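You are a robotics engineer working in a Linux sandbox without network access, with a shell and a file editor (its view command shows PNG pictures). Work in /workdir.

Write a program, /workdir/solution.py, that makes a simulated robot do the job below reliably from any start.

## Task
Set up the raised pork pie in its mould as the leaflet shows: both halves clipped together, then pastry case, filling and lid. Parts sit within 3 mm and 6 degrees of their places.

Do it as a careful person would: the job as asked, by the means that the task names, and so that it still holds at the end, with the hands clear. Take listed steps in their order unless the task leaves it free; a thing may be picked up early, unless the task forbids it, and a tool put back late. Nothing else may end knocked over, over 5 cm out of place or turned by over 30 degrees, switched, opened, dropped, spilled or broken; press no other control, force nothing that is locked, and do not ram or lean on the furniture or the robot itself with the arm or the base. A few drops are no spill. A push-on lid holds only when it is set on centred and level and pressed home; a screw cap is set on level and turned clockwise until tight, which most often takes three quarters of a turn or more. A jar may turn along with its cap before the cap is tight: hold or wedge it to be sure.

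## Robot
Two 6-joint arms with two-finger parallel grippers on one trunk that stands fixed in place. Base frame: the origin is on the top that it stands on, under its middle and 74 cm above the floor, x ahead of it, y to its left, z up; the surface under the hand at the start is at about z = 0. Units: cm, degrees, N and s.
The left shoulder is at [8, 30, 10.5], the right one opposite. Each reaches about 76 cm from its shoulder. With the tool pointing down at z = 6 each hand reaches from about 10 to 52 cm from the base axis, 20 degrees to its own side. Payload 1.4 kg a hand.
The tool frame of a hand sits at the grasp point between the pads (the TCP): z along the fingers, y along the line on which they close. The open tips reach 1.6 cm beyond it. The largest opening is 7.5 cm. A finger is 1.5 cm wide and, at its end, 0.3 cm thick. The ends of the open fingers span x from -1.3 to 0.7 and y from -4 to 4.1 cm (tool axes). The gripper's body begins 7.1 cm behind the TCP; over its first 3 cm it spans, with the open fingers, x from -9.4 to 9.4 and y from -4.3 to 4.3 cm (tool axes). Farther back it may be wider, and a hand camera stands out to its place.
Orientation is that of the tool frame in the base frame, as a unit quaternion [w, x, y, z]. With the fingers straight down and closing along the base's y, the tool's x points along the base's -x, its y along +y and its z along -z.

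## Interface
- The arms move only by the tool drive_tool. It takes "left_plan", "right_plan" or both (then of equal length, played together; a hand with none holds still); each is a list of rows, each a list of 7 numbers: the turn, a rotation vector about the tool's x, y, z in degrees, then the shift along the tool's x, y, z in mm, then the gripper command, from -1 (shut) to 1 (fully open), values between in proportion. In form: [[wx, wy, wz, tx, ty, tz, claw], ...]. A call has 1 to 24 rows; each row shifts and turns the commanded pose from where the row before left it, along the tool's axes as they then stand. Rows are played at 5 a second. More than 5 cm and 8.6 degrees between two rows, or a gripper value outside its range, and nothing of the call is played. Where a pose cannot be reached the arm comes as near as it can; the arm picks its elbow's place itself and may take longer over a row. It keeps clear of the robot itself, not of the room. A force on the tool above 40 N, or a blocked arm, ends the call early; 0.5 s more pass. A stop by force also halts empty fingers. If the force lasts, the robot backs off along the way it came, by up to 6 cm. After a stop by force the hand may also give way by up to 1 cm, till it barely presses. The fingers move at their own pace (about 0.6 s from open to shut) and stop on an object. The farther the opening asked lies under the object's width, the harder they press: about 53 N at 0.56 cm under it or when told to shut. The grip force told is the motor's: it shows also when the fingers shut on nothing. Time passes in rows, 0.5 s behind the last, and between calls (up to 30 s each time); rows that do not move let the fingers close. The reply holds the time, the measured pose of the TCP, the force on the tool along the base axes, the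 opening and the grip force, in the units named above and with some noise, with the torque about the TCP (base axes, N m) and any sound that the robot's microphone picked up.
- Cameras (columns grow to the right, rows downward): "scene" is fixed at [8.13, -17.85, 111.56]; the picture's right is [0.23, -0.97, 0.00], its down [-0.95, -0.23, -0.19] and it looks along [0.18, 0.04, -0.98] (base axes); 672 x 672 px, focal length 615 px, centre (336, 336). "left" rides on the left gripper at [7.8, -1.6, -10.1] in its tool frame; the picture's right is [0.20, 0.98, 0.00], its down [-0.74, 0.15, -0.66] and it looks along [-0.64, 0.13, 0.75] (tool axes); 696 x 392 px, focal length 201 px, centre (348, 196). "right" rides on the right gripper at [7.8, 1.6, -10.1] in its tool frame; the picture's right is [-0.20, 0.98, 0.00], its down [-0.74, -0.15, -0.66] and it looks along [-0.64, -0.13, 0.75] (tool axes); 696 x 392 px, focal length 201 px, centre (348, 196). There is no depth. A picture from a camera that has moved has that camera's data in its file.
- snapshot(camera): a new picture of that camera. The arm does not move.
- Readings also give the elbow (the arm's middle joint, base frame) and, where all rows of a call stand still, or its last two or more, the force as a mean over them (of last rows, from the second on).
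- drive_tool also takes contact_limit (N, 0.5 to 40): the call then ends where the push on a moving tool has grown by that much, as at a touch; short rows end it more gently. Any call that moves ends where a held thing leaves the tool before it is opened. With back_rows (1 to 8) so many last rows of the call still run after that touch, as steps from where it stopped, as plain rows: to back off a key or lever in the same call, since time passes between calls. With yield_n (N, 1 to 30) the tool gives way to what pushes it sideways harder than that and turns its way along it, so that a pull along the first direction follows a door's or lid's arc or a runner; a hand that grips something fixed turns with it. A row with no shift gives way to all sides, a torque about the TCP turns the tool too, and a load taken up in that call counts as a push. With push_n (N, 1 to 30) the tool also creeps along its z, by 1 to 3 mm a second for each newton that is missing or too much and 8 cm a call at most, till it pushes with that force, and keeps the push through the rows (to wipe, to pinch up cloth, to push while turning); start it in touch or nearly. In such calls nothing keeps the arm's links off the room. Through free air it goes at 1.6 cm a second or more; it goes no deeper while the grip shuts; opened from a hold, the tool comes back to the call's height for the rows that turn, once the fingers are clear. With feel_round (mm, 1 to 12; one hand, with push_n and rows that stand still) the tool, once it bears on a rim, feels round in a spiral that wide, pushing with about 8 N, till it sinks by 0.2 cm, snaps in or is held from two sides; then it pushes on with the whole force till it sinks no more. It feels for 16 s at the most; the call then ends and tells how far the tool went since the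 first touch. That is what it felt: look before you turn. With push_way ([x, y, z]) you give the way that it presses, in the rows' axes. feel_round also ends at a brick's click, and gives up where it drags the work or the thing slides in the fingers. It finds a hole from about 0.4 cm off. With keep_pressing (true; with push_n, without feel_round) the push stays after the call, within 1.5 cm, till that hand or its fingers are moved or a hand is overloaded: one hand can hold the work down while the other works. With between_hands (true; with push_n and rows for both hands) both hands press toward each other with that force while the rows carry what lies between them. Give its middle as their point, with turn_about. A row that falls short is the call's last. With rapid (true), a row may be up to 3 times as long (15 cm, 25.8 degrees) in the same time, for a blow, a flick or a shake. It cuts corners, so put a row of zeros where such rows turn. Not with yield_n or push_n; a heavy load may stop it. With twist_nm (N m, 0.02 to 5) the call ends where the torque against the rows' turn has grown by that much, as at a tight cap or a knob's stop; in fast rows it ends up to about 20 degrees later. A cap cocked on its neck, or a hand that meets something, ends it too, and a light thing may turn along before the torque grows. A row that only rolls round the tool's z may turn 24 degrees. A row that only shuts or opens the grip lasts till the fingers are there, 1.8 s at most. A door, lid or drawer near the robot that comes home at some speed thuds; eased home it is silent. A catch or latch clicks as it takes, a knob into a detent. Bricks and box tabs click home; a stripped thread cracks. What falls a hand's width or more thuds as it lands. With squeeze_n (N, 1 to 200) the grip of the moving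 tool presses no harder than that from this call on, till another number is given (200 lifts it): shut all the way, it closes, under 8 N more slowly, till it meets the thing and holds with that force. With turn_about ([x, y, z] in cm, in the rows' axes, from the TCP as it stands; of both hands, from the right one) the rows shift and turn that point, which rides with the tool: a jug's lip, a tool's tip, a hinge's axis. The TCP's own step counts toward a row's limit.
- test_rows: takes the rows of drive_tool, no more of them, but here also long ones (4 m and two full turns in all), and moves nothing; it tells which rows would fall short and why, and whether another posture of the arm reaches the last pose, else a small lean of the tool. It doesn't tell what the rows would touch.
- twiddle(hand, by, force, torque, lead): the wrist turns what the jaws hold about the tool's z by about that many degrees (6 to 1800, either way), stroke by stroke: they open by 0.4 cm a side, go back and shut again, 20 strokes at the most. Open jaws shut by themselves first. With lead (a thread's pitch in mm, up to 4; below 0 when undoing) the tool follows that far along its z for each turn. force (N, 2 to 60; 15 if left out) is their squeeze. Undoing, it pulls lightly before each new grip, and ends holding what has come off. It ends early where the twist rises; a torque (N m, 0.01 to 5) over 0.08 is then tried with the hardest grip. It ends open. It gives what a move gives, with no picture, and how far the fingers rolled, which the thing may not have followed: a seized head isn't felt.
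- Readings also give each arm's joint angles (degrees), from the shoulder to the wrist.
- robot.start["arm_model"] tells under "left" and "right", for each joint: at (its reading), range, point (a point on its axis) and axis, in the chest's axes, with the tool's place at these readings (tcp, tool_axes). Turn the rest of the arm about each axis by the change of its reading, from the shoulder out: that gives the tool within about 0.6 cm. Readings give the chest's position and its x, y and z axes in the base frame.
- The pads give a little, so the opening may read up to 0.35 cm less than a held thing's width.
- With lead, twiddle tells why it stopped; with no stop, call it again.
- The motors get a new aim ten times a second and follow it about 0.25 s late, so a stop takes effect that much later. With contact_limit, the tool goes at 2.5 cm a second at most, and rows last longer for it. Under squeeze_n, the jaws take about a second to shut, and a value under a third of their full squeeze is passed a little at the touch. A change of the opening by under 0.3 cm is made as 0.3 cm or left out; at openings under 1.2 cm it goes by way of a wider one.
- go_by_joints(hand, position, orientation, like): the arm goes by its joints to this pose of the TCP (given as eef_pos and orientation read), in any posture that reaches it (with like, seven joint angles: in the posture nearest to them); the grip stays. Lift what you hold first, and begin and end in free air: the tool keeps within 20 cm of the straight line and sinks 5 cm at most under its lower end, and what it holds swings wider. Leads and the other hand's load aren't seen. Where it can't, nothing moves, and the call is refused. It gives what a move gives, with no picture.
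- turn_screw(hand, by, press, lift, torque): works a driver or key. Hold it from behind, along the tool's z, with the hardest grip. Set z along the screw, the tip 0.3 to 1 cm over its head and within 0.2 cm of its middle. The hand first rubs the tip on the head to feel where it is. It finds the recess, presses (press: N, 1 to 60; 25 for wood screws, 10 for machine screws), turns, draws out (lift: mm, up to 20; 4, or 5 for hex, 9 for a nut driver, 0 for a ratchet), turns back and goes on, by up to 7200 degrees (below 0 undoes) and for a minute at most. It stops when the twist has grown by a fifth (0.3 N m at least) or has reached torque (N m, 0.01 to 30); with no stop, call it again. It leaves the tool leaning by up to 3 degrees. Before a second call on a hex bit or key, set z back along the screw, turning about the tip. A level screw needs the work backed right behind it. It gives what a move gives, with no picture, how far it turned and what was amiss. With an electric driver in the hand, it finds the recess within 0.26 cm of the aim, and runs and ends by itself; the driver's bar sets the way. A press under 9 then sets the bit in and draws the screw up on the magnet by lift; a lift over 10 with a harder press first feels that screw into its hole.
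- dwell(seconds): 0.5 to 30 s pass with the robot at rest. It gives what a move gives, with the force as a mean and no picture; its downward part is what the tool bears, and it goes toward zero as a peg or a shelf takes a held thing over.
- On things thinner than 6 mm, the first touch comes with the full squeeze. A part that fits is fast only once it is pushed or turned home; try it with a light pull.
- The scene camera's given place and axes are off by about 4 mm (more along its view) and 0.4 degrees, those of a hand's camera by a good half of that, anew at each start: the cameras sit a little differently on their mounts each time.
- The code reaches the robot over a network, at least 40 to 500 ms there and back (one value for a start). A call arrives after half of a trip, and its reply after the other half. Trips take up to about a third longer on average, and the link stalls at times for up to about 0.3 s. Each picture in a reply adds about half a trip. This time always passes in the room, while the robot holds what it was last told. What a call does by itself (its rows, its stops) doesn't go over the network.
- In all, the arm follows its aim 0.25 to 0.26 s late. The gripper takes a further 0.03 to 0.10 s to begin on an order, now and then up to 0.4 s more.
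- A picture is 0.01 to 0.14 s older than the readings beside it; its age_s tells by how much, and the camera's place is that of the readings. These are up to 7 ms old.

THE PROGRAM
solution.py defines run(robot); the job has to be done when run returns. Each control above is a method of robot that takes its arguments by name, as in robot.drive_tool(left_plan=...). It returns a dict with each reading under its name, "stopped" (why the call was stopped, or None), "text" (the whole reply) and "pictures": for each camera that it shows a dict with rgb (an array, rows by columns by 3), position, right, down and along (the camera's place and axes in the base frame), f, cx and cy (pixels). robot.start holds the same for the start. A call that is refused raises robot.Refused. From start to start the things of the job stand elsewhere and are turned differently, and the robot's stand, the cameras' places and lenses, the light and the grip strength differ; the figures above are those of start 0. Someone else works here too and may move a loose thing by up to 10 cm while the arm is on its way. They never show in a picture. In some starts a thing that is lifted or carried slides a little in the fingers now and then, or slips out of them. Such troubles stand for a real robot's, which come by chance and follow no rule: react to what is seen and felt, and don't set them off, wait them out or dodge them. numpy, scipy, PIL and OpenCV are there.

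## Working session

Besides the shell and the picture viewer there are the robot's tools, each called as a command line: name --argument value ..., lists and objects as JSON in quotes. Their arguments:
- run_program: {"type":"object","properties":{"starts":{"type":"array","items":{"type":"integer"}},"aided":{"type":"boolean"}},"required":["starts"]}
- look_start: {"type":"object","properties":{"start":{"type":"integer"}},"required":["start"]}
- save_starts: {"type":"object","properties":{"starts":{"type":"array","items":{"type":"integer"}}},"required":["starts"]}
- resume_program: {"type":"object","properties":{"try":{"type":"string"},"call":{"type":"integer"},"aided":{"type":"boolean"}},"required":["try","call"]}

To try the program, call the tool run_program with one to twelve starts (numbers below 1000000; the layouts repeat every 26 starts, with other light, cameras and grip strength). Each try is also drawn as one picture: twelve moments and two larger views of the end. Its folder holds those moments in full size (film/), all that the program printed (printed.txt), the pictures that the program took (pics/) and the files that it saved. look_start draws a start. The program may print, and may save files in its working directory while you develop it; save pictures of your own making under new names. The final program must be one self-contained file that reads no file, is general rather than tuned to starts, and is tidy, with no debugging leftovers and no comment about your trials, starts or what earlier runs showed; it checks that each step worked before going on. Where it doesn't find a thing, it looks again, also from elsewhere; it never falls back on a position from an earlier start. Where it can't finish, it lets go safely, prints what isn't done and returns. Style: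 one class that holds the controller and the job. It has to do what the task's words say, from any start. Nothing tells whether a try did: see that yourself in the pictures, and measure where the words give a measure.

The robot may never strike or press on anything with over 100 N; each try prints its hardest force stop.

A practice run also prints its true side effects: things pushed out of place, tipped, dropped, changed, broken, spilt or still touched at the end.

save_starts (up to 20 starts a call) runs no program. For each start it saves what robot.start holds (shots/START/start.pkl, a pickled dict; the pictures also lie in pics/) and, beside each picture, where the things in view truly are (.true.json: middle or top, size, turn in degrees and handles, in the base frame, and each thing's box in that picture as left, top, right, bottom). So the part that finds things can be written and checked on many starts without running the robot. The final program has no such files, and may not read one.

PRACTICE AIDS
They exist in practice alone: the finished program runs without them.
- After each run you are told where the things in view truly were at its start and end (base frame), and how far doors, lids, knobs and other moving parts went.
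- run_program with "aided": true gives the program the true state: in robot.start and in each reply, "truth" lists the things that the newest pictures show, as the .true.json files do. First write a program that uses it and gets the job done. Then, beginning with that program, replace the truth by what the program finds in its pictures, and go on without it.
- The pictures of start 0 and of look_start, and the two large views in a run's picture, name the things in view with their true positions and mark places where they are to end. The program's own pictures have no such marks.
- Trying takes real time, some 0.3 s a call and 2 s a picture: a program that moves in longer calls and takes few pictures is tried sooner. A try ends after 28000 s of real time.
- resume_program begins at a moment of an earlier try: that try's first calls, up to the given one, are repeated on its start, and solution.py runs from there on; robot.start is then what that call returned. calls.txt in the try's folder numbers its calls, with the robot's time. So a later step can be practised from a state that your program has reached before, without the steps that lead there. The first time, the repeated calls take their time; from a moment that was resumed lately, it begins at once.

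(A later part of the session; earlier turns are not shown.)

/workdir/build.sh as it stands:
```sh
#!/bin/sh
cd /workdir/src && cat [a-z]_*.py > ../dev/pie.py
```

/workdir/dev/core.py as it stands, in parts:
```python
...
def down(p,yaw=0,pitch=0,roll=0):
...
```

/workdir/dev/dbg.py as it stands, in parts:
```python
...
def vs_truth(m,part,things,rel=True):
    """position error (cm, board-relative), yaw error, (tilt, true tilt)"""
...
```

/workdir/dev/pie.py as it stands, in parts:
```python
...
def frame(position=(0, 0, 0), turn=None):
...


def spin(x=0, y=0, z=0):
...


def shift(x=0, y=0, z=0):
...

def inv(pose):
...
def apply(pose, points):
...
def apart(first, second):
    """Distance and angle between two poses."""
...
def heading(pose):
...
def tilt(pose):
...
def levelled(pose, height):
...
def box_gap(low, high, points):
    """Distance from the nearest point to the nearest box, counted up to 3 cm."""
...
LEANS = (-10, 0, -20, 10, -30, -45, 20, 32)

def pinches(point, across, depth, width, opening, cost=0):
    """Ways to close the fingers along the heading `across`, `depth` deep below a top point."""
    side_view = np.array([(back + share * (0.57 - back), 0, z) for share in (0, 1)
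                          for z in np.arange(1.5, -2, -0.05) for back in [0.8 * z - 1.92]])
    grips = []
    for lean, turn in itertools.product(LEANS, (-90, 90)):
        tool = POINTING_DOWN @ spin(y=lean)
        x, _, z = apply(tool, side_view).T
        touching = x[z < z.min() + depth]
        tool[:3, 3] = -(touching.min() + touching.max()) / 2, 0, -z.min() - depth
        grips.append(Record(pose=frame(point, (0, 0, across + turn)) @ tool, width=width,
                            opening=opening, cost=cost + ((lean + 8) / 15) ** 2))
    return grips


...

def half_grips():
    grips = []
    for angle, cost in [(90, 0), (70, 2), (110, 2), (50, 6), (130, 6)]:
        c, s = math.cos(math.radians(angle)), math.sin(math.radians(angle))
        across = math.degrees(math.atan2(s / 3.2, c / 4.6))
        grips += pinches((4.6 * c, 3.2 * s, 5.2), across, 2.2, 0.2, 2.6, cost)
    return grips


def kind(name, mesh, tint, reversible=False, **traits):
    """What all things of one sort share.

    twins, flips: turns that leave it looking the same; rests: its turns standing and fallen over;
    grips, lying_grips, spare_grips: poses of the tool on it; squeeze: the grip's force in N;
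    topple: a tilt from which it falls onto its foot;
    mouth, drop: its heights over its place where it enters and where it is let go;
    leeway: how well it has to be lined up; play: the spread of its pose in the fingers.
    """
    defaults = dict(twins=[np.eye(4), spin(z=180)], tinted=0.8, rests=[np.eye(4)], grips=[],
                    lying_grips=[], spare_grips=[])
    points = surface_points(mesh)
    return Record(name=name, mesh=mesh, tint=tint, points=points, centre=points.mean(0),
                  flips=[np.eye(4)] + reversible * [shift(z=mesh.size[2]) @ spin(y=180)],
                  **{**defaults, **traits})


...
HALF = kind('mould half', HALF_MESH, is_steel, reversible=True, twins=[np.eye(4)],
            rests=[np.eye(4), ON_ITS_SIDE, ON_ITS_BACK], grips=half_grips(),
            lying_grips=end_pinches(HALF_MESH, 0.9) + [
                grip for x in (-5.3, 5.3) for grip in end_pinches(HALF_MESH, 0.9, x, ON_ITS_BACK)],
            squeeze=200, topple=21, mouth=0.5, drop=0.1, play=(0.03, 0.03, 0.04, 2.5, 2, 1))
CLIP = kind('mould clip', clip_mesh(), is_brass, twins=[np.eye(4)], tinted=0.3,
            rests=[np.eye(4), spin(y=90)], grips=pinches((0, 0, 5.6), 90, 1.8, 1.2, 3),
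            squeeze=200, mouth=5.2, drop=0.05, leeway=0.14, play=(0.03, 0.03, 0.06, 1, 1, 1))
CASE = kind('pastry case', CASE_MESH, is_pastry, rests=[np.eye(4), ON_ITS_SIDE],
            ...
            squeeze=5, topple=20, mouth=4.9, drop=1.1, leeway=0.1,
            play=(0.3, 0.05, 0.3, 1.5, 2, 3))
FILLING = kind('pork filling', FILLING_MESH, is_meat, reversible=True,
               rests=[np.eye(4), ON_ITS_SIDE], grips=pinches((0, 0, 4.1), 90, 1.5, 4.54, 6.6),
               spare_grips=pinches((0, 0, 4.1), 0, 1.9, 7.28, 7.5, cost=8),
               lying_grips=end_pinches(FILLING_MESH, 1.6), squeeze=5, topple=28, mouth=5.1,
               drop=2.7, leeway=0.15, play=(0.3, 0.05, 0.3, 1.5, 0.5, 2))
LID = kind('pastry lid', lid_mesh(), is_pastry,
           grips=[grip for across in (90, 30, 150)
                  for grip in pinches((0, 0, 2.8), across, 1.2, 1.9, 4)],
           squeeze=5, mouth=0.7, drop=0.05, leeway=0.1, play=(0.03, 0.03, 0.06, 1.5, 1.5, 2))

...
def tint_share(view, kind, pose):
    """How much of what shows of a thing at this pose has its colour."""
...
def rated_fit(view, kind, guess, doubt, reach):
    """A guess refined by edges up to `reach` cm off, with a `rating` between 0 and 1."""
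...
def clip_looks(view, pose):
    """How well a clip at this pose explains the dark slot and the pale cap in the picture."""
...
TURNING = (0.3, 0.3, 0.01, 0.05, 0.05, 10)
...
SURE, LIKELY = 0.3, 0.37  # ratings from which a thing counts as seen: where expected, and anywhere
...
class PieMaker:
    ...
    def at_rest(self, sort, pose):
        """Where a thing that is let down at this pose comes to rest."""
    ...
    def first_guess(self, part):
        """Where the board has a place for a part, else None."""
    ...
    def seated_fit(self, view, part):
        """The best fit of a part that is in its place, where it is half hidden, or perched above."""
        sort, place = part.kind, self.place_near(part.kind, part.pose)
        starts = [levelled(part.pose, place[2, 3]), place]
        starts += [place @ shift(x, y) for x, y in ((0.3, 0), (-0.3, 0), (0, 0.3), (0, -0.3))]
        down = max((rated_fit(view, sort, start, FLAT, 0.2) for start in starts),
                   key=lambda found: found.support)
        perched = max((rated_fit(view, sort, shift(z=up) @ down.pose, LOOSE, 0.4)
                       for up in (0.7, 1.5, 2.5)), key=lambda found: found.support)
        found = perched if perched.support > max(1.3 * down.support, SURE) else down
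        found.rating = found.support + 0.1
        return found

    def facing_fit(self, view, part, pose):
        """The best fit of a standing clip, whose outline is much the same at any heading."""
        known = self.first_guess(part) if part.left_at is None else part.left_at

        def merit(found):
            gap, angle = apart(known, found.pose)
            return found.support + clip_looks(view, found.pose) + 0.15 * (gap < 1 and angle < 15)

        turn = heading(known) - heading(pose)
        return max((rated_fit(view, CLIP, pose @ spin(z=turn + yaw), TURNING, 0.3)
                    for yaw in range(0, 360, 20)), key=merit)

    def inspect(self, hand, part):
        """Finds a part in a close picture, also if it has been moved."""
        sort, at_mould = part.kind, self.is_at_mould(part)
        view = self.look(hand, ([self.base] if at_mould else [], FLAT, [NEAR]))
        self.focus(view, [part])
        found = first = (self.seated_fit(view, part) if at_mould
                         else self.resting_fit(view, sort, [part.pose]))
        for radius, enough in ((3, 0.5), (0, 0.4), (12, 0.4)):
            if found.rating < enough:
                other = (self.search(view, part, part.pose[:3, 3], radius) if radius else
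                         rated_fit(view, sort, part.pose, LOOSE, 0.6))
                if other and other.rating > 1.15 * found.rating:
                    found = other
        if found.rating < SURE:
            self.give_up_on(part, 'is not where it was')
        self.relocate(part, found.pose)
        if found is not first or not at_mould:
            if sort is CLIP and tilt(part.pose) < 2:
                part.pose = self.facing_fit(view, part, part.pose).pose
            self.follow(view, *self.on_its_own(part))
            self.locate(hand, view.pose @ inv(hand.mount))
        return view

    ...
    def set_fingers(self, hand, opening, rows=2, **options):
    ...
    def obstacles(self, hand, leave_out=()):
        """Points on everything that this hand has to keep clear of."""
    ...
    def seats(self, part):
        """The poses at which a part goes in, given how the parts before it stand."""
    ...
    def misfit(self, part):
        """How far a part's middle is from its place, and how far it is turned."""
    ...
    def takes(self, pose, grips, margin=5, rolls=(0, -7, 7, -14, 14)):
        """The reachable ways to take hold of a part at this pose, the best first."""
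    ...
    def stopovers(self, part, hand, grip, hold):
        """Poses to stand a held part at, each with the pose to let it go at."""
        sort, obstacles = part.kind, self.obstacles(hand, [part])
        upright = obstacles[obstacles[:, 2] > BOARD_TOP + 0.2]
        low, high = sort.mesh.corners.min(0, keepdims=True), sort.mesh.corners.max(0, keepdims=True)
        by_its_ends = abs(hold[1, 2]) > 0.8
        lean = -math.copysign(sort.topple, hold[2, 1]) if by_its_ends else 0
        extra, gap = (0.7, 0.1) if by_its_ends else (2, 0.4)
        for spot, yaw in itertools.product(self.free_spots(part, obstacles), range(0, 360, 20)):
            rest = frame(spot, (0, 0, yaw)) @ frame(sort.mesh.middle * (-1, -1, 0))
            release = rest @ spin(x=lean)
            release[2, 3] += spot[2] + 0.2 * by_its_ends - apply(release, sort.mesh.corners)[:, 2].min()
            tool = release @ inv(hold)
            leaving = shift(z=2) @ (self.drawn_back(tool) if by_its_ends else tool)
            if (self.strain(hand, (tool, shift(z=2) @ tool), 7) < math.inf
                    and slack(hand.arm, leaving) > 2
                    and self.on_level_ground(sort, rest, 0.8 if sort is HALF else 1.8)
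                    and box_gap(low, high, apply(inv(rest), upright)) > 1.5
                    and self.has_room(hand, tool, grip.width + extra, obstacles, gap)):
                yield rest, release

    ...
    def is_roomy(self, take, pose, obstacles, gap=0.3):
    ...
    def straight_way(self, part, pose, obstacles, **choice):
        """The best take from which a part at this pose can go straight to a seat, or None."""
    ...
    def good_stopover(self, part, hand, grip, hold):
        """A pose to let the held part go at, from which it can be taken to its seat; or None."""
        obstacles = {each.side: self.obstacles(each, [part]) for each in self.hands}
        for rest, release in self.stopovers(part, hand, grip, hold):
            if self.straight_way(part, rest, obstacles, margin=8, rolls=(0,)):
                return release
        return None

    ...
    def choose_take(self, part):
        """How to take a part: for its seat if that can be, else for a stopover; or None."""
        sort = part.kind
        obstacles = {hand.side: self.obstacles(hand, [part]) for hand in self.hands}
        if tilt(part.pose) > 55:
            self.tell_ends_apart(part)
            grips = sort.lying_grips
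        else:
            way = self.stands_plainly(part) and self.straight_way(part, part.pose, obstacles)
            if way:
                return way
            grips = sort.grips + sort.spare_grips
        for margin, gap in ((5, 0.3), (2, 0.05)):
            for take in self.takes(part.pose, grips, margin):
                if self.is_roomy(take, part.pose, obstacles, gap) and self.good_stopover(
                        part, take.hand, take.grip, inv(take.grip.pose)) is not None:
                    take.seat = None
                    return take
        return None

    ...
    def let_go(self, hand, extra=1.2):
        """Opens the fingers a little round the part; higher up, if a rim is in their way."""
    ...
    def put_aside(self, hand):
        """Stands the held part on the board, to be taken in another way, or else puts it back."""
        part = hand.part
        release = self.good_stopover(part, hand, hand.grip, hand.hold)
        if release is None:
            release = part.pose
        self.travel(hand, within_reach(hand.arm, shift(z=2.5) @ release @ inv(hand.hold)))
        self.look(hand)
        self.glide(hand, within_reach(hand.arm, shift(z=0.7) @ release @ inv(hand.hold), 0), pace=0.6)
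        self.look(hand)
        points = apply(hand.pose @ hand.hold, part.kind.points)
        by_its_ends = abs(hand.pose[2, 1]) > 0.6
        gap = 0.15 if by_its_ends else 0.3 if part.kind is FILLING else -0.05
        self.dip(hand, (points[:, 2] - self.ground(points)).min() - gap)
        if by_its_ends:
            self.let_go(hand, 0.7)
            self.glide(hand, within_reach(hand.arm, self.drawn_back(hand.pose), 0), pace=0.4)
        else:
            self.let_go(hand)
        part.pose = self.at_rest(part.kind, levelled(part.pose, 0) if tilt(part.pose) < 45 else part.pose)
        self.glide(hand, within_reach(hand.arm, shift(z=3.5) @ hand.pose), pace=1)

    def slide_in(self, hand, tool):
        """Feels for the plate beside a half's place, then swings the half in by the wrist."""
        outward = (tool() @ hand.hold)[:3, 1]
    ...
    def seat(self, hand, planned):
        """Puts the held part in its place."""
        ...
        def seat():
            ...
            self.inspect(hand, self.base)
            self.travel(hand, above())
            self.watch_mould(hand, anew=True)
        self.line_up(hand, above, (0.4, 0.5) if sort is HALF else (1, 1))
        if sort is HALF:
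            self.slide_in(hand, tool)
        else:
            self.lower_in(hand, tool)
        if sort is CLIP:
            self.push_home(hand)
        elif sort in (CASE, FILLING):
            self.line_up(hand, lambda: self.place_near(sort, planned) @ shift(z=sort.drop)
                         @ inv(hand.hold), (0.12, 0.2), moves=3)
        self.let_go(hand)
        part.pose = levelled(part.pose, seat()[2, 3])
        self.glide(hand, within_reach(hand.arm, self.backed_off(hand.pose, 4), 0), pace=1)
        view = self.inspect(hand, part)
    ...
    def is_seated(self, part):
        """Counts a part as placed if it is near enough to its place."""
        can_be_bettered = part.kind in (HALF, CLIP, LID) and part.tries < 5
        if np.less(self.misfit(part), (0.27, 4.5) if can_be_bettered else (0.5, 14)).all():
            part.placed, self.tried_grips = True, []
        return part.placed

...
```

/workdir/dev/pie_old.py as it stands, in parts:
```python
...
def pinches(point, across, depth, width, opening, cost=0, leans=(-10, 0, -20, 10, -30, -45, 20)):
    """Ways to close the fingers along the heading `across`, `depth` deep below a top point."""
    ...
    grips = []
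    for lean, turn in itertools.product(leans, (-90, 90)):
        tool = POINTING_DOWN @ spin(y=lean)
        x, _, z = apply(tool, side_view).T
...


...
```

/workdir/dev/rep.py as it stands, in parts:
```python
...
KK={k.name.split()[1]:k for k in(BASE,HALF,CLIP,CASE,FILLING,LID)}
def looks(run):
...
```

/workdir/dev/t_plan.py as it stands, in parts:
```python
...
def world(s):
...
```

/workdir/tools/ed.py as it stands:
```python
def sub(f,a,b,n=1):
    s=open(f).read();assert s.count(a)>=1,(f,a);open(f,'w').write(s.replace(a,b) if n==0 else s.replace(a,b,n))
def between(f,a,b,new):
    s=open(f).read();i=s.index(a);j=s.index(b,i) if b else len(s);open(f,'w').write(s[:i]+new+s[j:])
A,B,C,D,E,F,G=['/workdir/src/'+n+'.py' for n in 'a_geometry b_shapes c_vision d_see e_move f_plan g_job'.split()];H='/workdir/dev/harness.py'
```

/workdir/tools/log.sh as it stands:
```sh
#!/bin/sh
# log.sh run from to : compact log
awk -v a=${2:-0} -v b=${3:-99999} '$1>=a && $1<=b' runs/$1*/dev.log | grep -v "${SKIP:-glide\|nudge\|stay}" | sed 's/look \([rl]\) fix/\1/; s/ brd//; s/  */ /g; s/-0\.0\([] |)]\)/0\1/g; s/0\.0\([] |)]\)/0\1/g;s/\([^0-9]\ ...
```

```bash
cd /workdir/dev; cat > t_lid.py <<'E'
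from rep import *
import os
only=sys.argv[1]
for d in sorted(glob.glob('/workdir/runs/02[0-9]*')):
  if not os.path.exists(d+'/states.pkl'):continue
  rows=[];pre=None;last=None
  for c,m,h,v,T,s in looks(d[14:]):
    k=KK[only]
    if not T:continue
    if not h.part or h.part.kind is not k:
        p=[p for p in m.parts if p.kind is k][0]
        if not rows and p.pose is not None:pre=apply(inv(h.pose)@p.pose,k.mesh.middle)
        continue
    e=vs_truth(m,Record(kind=k,pose=h.pose@h.hold),T)
    mid=apply(h.hold,k.mesh.middle);rows.append([*(mid-e[0]@h.pose[:3,:3]),*mid,h.width,h.pose[2,1]*57])
  if rows:
    r=np.array(rows);print(d[14:],s['side'],'pre',pre,'true first',r[0,:3],'later',r[2:,:3].mean(0),'est',r[2:,3:6].mean(0),'w',r[0,6],r[-1,6],'roll',r[[0,-1],7].round(0))
E
OMP_NUM_THREADS=1 python3 t_lid.py lid; OMP_NUM_THREADS=1 python3 t_lid.py case
```

```text
020_start12 right pre [-0.26  0.05  1.93] true first [-0.28  0.02  1.91] later [-0.37 -0.05  1.93] est [-0.27 -0.    1.92] w 1.57 1.57 roll [ 0. -1.]
022_start0 right pre [-0.22 -0.06  1.73] true first [-0.28  0.23  1.77] later [-0.36  0.16  1.8 ] est [-0.22 -0.01  1.76] w 1.54 1.54 roll [-0.  0.]
024_start16 right pre [-0.12  0.09  1.81] true first [-0.14  0.05  1.83] later [-0.27  0.02  1.81] est [-0.13 -0.    1.83] w 1.65 1.65 roll [ 0. -1.]
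024_start21 right pre [-0.28 -0.08  1.81] true first [-0.29  0.11  1.79] later [-0.41  0.15  1.79] est [-0.29 -0.02  1.82] w 1.67 1.67 roll [-0.  1.]
026_start1 left pre [-0.26  0.08  1.79] true first [-0.27  0.14  1.73] later [-0.29  0.22  1.95] est [-0.24  0.02  2.04] w 1.65 1.65 roll [-0. -1.]
026_start2 right pre [-0.1   0.11  1.85] true first [-0.16  0.    1.81] later [-0.22 -0.04  1.84] est [-0.1  -0.02  1.84] w 1.53 1.53 roll [-0. -1.]
028_start10 right pre [-0.3  -0.03  1.78] true first [-0.3  -0.27  1.84] later [-0.48 -0.33  1.85] est [-0.3 -0.   1.8] w 1.51 1.53 roll [ 0. -1.]
028_start3 right pre [-0.21 -0.03  1.88] true first [-0.28 -0.03  1.75] later [-0.4  -0.    1.85] est [-0.22 -0.01  1.87] w 1.62 1.6 roll [ 0. -1.]
028_start5 right pre [-0.26 -0.01  1.96] true first [-0.31 -0.02  1.85] later [-0.38 -0.03  1.93] est [-0.27 -0.    1.97] w 1.65 1.65 roll [-0. -1.]
020_start12 right pre [0.53 0.14 2.93] true first [ 0.54 -0.15  3.04] later [0.58 0.03 3.04] est [ 0.42 -0.01  3.05] w 5.16 5.16 roll [-0. -2.]
020_start14 left pre [-0.06  0.01  3.07] true first [ 0.04 -0.05  3.03] later [0.17 0.   3.05] est [-0.07  0.    3.05] w 5.18 5.18 roll [-1. -1.]
022_start0 right pre [-0.22  0.04  3.08] true first [-0.27 -0.08  3.07] later [-0.22  0.    3.04] est [-0.22 -0.01  3.04] w 5.18 5.18 roll [-0.  0.]
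022_start8 right pre [ 0.06 -0.02  3.  ] true first [-0.22 -0.58  3.13] later [-0.12 -0.11  3.34] est [-0.   -0.05  3.01] w 5.3 5.26 roll [ 0. -0.]
023_start16 right pre [ 0.52 -0.1   2.83] true first [0.54 0.09 2.81] later [ 0.57 -0.08  2.9 ] est [ 0.53 -0.02  2.86] w 5.06 5.06 roll [0. 0.]
024_start16 right pre [ 0.6  -0.04  3.07] true first [0.64 0.06 3.06] later [ 0.6  -0.08  3.1 ] est [ 0.6  -0.01  3.09] w 5.19 5.19 roll [ 0. -0.]
024_start2 left pre [ 0.08 -0.06  3.08] true first [ 0.46 -0.11  2.73] later [0.21 0.07 3.1 ] est [ 0.11 -0.03  3.1 ] w 5.17 5.17 roll [-1.  0.]
024_start21 right pre [-0.04  0.15  3.1 ] true first [-0.16  0.23  2.72] later [-0.06 -0.03  3.17] est [-0.04 -0.01  3.1 ] w 5.17 5.17 roll [ 2. -0.]
026_start1 left pre [ 0.45 -0.01  2.99] true first [0.46 0.01 3.02] later [0.5  0.   2.95] est [ 0.46 -0.01  2.95] w 5.1 5.1 roll [1. 0.]
026_start2 right pre [0.18 0.   2.97] true first [0.32 0.58 2.51] later [0.05 0.03 3.08] est [ 0.14 -0.03  3.  ] w 5.17 5.17 roll [1. 1.]
028_start10 right pre [ 0.03 -0.03  2.86] true first [0.03 0.05 2.84] later [-0.   -0.02  2.9 ] est [0.02 0.02 2.93] w 5.12 5.12 roll [ 0. -1.]
028_start3 right pre [-0.11 -0.01  2.91] true first [ 0.46 -0.7   2.98] later [ 0.28 -0.05  2.91] est [ 0.22 -0.04  2.86] w 5.16 5.16 roll [0. 0.]
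028_start5 right pre [-0.07  0.02  2.84] true first [-0.05 -0.    2.89] later [-0.07 -0.05  2.89] est [-0.1  -0.    2.89] w 5.18 5.18 roll [-0. -0.]
```

```bash
cd /workdir && PYTHONPATH=tools python3 - <<'E'
from ed import *
sub(D,'''        found = perched if perched.support > max(1.3 * down.support, SURE) else down
        found.rating = found.support + 0.1
''','''        found = perched if perched.support > max(1.3 * down.support, 0.42) else down
        found.rating = found.support + (0.3 * tint_share(view, sort, found.pose)
                                        if sort is FILLING else 0.1)
''')
sub(B,"    leeway: how well it has to be lined up; play: the spread of its pose in the fingers.",
"""    leeway: how well it has to be lined up; play: the spread of its pose in the fingers;
    tolerance: the misfit in cm and degrees from which it is taken out and put in again.""")
sub(B,"lying_grips=[], spare_grips=[])","lying_grips=[], spare_grips=[], tolerance=(0.27, 4.5))")
sub(B,"play=(0.3, 0.05, 0.3, 1.5, 2, 3))","play=(0.3, 0.05, 0.3, 1.5, 2, 3), tolerance=(0.5, 10))")
sub(B,"play=(0.3, 0.05, 0.3, 1.5, 0.5, 2))","play=(0.3, 0.05, 0.3, 1.5, 0.5, 2), tolerance=(0.9, 20))")
sub(B,"squeeze=5, mouth=0.7, drop=0.05, leeway=0.1, play=(0.03, 0.03, 0.06, 1.5, 1.5, 2))",
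"squeeze=3, mouth=0.7, drop=0.05, leeway=0.1, play=(0.03, 0.03, 0.06, 1.5, 1.5, 2),\n           tolerance=(0.23, 4.5))")
sub(G,'''        can_be_bettered = part.kind in (HALF, CLIP, LID) and part.tries < 5
        if np.less(self.misfit(part), (0.27, 4.5) if can_be_bettered else (0.5, 14)).all():
''','''        patience = 1 + 0.2 * max(0, part.tries - 2)
        if np.less(self.misfit(part), patience * np.array(part.kind.tolerance)).all():
''')
sub(G,'''        self.let_go(hand)
        part.pose = levelled(part.pose, seat()[2, 3])
''','''        self.let_go(hand)
        if sort is LID:  # its soft chimney may have sat nearer to one finger; both now centre it
            for opening in (hand.grip.width + 0.05, hand.opening):
                self.set_fingers(hand, opening, rows=5)
        part.pose = levelled(part.pose, seat()[2, 3])
''')
E
./build.sh; grep -h "fingers 0 ->" runs/02[0-8]*/dev.log | awk '$5>1.3 && $5<2.5{print $5,$6}' | tr '\n' ';'; sed -n 1,200p runs/028_start5/dev.log | grep -c nudge; SKIP=stay tools/log.sh 028_start5 180 240 | grep -v "nudge" | sed 's/SLID\[[^]]*\]//; s/ half [^ ]*\[[^]]*\]//g' | cut -c1-130 | head -40
```

```text
1.57 4.4;1.66 3.6;1.65 3.2;1.71 3.1;1.65 3.9;1.53 6.7;1.77 4.2;1.6 3.5;1.65 3.2;25
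181 glide r 2 [-11. -51. 17.] miss [-.14 -.05 .02]
182 stock
182 take filling right 1.1 [.54 -.00 4.18|15.7 0 179.3] aside [-70. 20. 95. 60. 9. 60.]
184 glide r 3 [ 20. -63. 12.] miss [-.23 .08 -.19]
185 r .54 .87
185 inspect filling .44 [25.51 -9.87 1.50|0 0 143.9] e(-.2 0 0 2 0/0)
185 take filling right 1.0 [.54 -.00 4.18|15.7 0 179.3] aside [-70. 20. 96. 59. 8. 56.]
186 glide r 1 [ 19. -63. 9.] miss [-.13 .01 .01]
187 r .20 .87 filling .53/1.0[25.49 -9.77 141.9] e(-.1 0 0 -0 0/0)
188 glide r 1 [ 20. -63. 6.] miss [ .07 -. .22]
189 r .08 .88 filling .59/1.0[25.48 -9.79 141.4] e(-.1 0 0 -1 0/0)
191 r .03 .87 filling .57/1.0[25.48 -9.78 141.1] e(-.1 0 0 -1 0/0)
192 fingers 0 -> 4.42 5.6 N
193 glide r 1 [ 20. -63. 9.] miss [-.03 .03 -.32]
194 r .09 .88 held .64 at [25.37 -9.78 2.56|.5 .6 141.5] e(-.1 0 -.1 0 0/0) Fz-2.1 
196 glide r 3 [ 38. -16. 8.] miss [ .02 -. .23]
197 r .61 .69 held .68 at [-20.55 7.79 3.10|2.6 .6 -170.3] e(0 -.1 0 -0 2/2) Fz-.8 
198 glide r 1 [ 38. -16. 7.] miss [-.14 . -.15]
199 r .15 .67 held .67 at [-21.16 8.73 .54|.6 -.5 -169.8] e(0 -.1 -.1 -1 1/1) Fz-.5 
201 fingers 5.74 -> 5.71 0 N
202 glide r 1 [ 38. -16. 10.] miss [.23 .15 .13]
204 glide r 3 [-11. -51. 17.] miss [-.16 -.06 .08]
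205 stock
205 take filling right 2.8 [-.54 .00 4.18|0 -10 0] [ 24. 17. 99. 61. -10. -76.]
208 glide r 3 [ 38. -17. 12.] miss [-.14 -. .02]
209 r .72 .85
209 inspect filling .64 [-21.40 8.93 1.50|0 0 -169.3] e(-.1 .1 0 1 0/0)
209 take filling right 2.8 [-.54 .00 4.18|0 -10 0] [ 24. 18. 99. 61. -10. -76.]
210 glide r 1 [ 38. -17. 9.] miss [-.13 .03 -.28]
211 r .04 .85 filling .66/1.0[-21.39 8.93 -170] e(-.1 .1 0 0 0/0)
212 glide r 1 [ 38. -17. 6.] miss [-.03 -. .1 ]
213 r .08 .84 filling .60/1.0[-21.34 8.94 -169.8] e(-.1 0 0 0 0/0)
214 r .01 .84 filling .60/1.0[-21.34 8.94 -169.7] e(-.1 0 0 0 0/0)
215 fingers 0 -> 4.46 3.6 N
216 glide r 1 [ 38. -17. 9.] miss [-.05 -.01 -.43]
217 r .07 .88 held .69 at [-21.41 8.80 2.60|0 .2 -170.3] e(-.1 0 0 -0 0/0) Fz-1.3 
220 glide r 2 [ 29. -38. 14.] miss [.08 .04 .11]
221 r .49 .88 held .62 at [.57 .85 8.35|.8 .4 .4] e(0 0 0 -1 1/2) Fz-.9  base .76/.5[.05 -.01 -.1] base .76/.5[.05 -.01 -.1] half 
222 glide r 1 [ 29. -37. 14.] miss [-.13 .01 .11]
223 r .10 .88 held .63 at [.09 -.12 7.99|.3 -.1 -.3] e(.1 0 0 -0 0/1) Fz-1.1  base .79/.5[.02 -.01 -.2] base .79/.5[.02 -.01 -.2] 
```

```bash
cd /workdir && PYTHONPATH=tools python3 - <<'E'
from ed import *
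sub(B,"def pinches(point, across, depth, width, opening, cost=0):","def pinches(point, across, depth, width, opening, cost=0, leans=LEANS):")
sub(B,"itertools.product(LEANS, (-90, 90))","itertools.product(leans, (-90, 90))")
sub(B,"opening=opening, cost=cost + ((lean + 8) / 15) ** 2))","opening=opening, cost=cost + ((lean + 8) / 15) ** 2, rest=None))")
sub(B,"def half_grips():",'''def lying_clip_grips(along, leans, stays_lying=False):
    """Ways to take a clip that lies on one of its long faces, so far along from its foot."""
    grips = []
    for roll, width, height in [(0, 1.2, 1.6), (90, 1.6, 1.2), (180, 1.2, 1.6), (270, 1.6, 1.2)]:
        rest = spin(y=90) @ spin(z=roll)
        for grip in pinches((along, 0, height / 2), 90, height - 0.3, width, width + 2,
                            20 * stays_lying, leans):
            grip.pose, grip.rest = inv(rest) @ grip.pose, rest if stays_lying else None
            grips.append(grip)
    return grips


def half_grips():''')
sub(B,"            squeeze=200, mouth=5.2,","""            lying_grips=lying_clip_grips(4.5, (-37, -32)),
            turning_grips=lying_clip_grips(2.8, (-10, 0, -20), stays_lying=True),
            squeeze=200, mouth=5.2,""")
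sub(B,"lying_grips=[], spare_grips=[],","lying_grips=[], spare_grips=[], turning_grips=[],")
sub(B,"    grips, lying_grips, spare_grips: poses of the tool on it; squeeze: the grip's force in N;",
"""    grips, spare_grips: poses of the tool on it; lying_grips: those to stand it up with;
    turning_grips: those to lay it down at another heading with; squeeze: their force in N;""")
sub(F,'''            rest = frame(spot, (0, 0, yaw)) @ frame(sort.mesh.middle * (-1, -1, 0))
''','''            rest = frame(spot, (0, 0, yaw)) @ stance
''')
sub(F,'''        extra, gap = (0.7, 0.1) if by_its_ends else (2, 0.4)
''','''        extra, gap = (0.7, 0.1) if by_its_ends else (2, 0.4 if grip.rest is None else 0.1)
        stance = (np.eye(4) if grip.rest is None else grip.rest) @ frame(-sort.mesh.middle)
        stance[2, 3] -= apply(stance, sort.mesh.corners)[:, 2].min()
''')
sub(F,'''            if self.straight_way(part, rest, obstacles, margin=8, rolls=(0,)):
                return release
''','''            if (self.straight_way(part, rest, obstacles, margin=8, rolls=(0,)) if grip.rest is None
                    else any(self.is_roomy(take, rest, obstacles, 0.2)
                             for take in self.takes(rest, part.kind.lying_grips, 12, (0,)))):
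                return release
''')
sub(F,"            grips = sort.lying_grips\n","            grips = sort.lying_grips + sort.turning_grips\n")
sub(F,"for margin, gap in ((5, 0.3), (2, 0.05)):","for margin, gap in ((5, 0.2), (2, 0.05)):")
between(D,"    def facing_fit(self","    def inspect(",'''    def facing_fit(self, view, part, pose):
        """The best fit of a clip, whose outline is much the same however it is turned."""
        known = self.first_guess(part) if part.left_at is None else part.left_at

        def merit(found):
            gap, angle = apart(known, found.pose)
            return found.support + clip_looks(view, found.pose) + 0.15 * (gap < 1 and angle < 15)

        if tilt(pose) < 45:
            turn = heading(known) - heading(pose)
            poses = [pose @ spin(z=turn + yaw) for yaw in range(0, 360, 20)]
        else:
            poses = [pose @ end @ spin(z=roll) for end in (np.eye(4), shift(z=5.6) @ spin(y=180))
                     for roll in range(0, 360, 90)]
            poses = [shift(z=apply(pose, CLIP.mesh.corners)[:, 2].min()
                           - apply(other, CLIP.mesh.corners)[:, 2].min()) @ other for other in poses]
        return max((rated_fit(view, CLIP, other, TURNING, 0.3) for other in poses), key=merit)

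''')
sub(D,"            if sort is CLIP and tilt(part.pose) < 2:","            if sort is CLIP:")
E
./build.sh; cat dev/t_plan.py | head -50
```

```text
import sys,pickle,json,time,glob
from dbg import *
class Fake:
    def __init__(s,st):s.start=st
def truth_pose(kind,t,board):
    R=spin(z=t['yaw']);c=np.array(t['centre']);mid=kind.mesh.middle.copy()
    if kind is LID:mid[2]=1.4
    if t['tilt']>55: R=R@spin(x=90)
    elif t['tilt']>3:
        l=apply(inv(board),c);d=np.array([np.sign(l[0]),0,0]) if abs(l[0])-28>abs(l[1])-14 else np.array([0,np.sign(l[1]),0]);d=board[:3,:3]@d
        R=frame(turn=np.cross([0,0,1],d)*t['tilt'])@R
    return frame(c)@R@frame(-mid)
def world(s):
    st=pickle.load(open(f'../shots/{s}/start.pkl','rb'));th=json.load(open(f'../shots/{s}/pics/000_scene.true.json'))['things']
    m=PieMaker(Fake(st));lid=[t for t in th if 'lid' in t['name']][0]['centre'];m.board=frame((lid[0]+.5,lid[1]+20,0),(0,0,-90));m.base.pose=m.board@shift(z=1.5)
    for p in m.parts:
        t=[t for t in th if t['name']==p.kind.name][0];th.remove(t);p.pose=truth_pose(p.kind,t,m.board)
        if 3<t['tilt']<55:
            c=[m.at_rest(p.kind,frame((dx,dy,0))@p.pose) for dx in(-.3,0,.3) for dy in(-.3,0,.3)];p.pose=min(c,key=lambda q:abs(tilt(q)-t['tilt']))
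    for h in m.hands:
        b=math.copysign(100,h.arm.foot[1]);h.pose=frame(h.arm.foot,(0,0,b))@shift(x=27,z=6)@POINTING_DOWN;h.read=joints_for(h.arm,h.pose)
    return m
if __name__=='__main__':
  for s in map(int,sys.argv[1:]):
    m=world(s);out=[];t=time.time()
    for p in m.parts:
        for k in range(3):
            w=m.choose_take(p)
            if not w:out.append(p.kind.name.split()[1]+' FAIL');p.pose=m.seats(p)[0];break
            out.append(f"{p.kind.name.split()[1]}:{w.hand.side[0]}{w.cost:.0f}"+('*' if w.seat is None else ''))
            if w.seat is not None:p.pose=w.seat;break
            p.pose=levelled(m.good_stopover(p,w.hand,w.grip,inv(w.grip.pose)),1.5)
        p.placed=True
    print(s,'%.0fs'%(time.time()-t),*out,flush=True)
```

```bash
cd /workdir/dev && cat > t_lying.py <<'E'
from t_plan import *
rng=np.random.default_rng(1)
for s in map(int,sys.argv[1:]):
    m=world(s);out=[];t=time.time()
    for p in m.parts[:2]:p.pose=m.seats(p)[0];p.placed=True
    p=m.parts[2]
    for k in range(5):
        while True:
            P=m.at_rest(CLIP,m.board@frame((rng.uniform(-20,20),rng.uniform(-15,4),0),(0,0,rng.uniform(0,360)))@spin(y=90)@spin(z=90*rng.integers(4)))
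            O=m.obstacles(m.hands[0],[p]);O=O[O[:,2]>1.7]
            if tilt(P)>80 and box_gap(CLIP.mesh.corners.min(0,keepdims=True),CLIP.mesh.corners.max(0,keepdims=True),apply(inv(P),O))>.3:break
        p.pose=P;o=''
        for i in range(4):
            w=m.choose_take(p)
            if not w:o+='FAIL'+str(apply(inv(m.board),apply(P,CLIP.centre)).round());break
            o+=w.hand.side[0]+('S' if w.seat is not None else 't' if w.grip.rest is not None else 'u')
            if w.seat is not None:break
            p.pose=m.good_stopover(p,w.hand,w.grip,inv(w.grip.pose))
        out.append(o)
    print(s,'%.0fs'%(time.time()-t),*out,flush=True)
E
export OMP_NUM_THREADS=1; (timeout 400 python3 t_lying.py 0 1 2 4 2>&1 | tail) & (timeout 400 python3 t_lying.py 5 6 7 10 2>&1 | tail); wait
```

```text
0 24s FAIL[ -6. -10.   2.] FAIL[  2. -12.   2.] FAIL[-6. -6.  2.] lurS FAIL[ 14. -15.   1.]
1 27s rulS rurS FAIL[13. -5.  2.] lulS FAIL[-12.  -8.   2.]
2 15s FAIL[  2. -17.   1.] FAIL[-9.  2.  2.] lurS FAIL[-10.  -7.   2.] FAIL[ -5. -15.   2.]
4 40s FAIL[16. -6.  2.] FAIL[-8. -9.  2.] rurS rurS FAIL[-16.  -8.   2.]
5 15s FAIL[ -6. -10.   2.] FAIL[  2. -12.   2.] FAIL[-6. -6.  2.] lurS FAIL[ 14. -15.   1.]
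6 44s rurS lulS FAIL[13. -5.  2.] FAIL[-11. -17.   1.] FAIL[-12.  -8.   2.]
7 43s FAIL[  2. -17.   1.] FAIL[-9.  2.  2.] FAIL[ 15. -16.   1.] lulS FAIL[-10.  -7.   2.]
10 47s FAIL[ -5. -15.   2.] FAIL[-8. -9.  2.] lurS lurS FAIL[-16.  -8.   2.]
```

```bash
cd /workdir && wc -l src/*.py && cat build.sh && cat stub.py && ls runs | tail -20
```

```text
  214 src/a_geometry.py
  304 src/b_shapes.py
  275 src/c_vision.py
  465 src/d_see.py
  227 src/e_move.py
  197 src/f_plan.py
  301 src/g_job.py
 1983 total
#!/bin/sh
cd /workdir/src && cat [a-z]_*.py > ../dev/pie.py
import sys
sys.path.insert(0,'/workdir/dev')
import harness
def run(robot): harness.go(robot)
020_start4
021_start14
022_start0
022_start24
022_start8
023_start16
023_start2
023_start21
024_start1
024_start16
024_start2
024_start21
026_start1
026_start10
026_start2
026_start3
027_start2
028_start10
028_start3
028_start5
```

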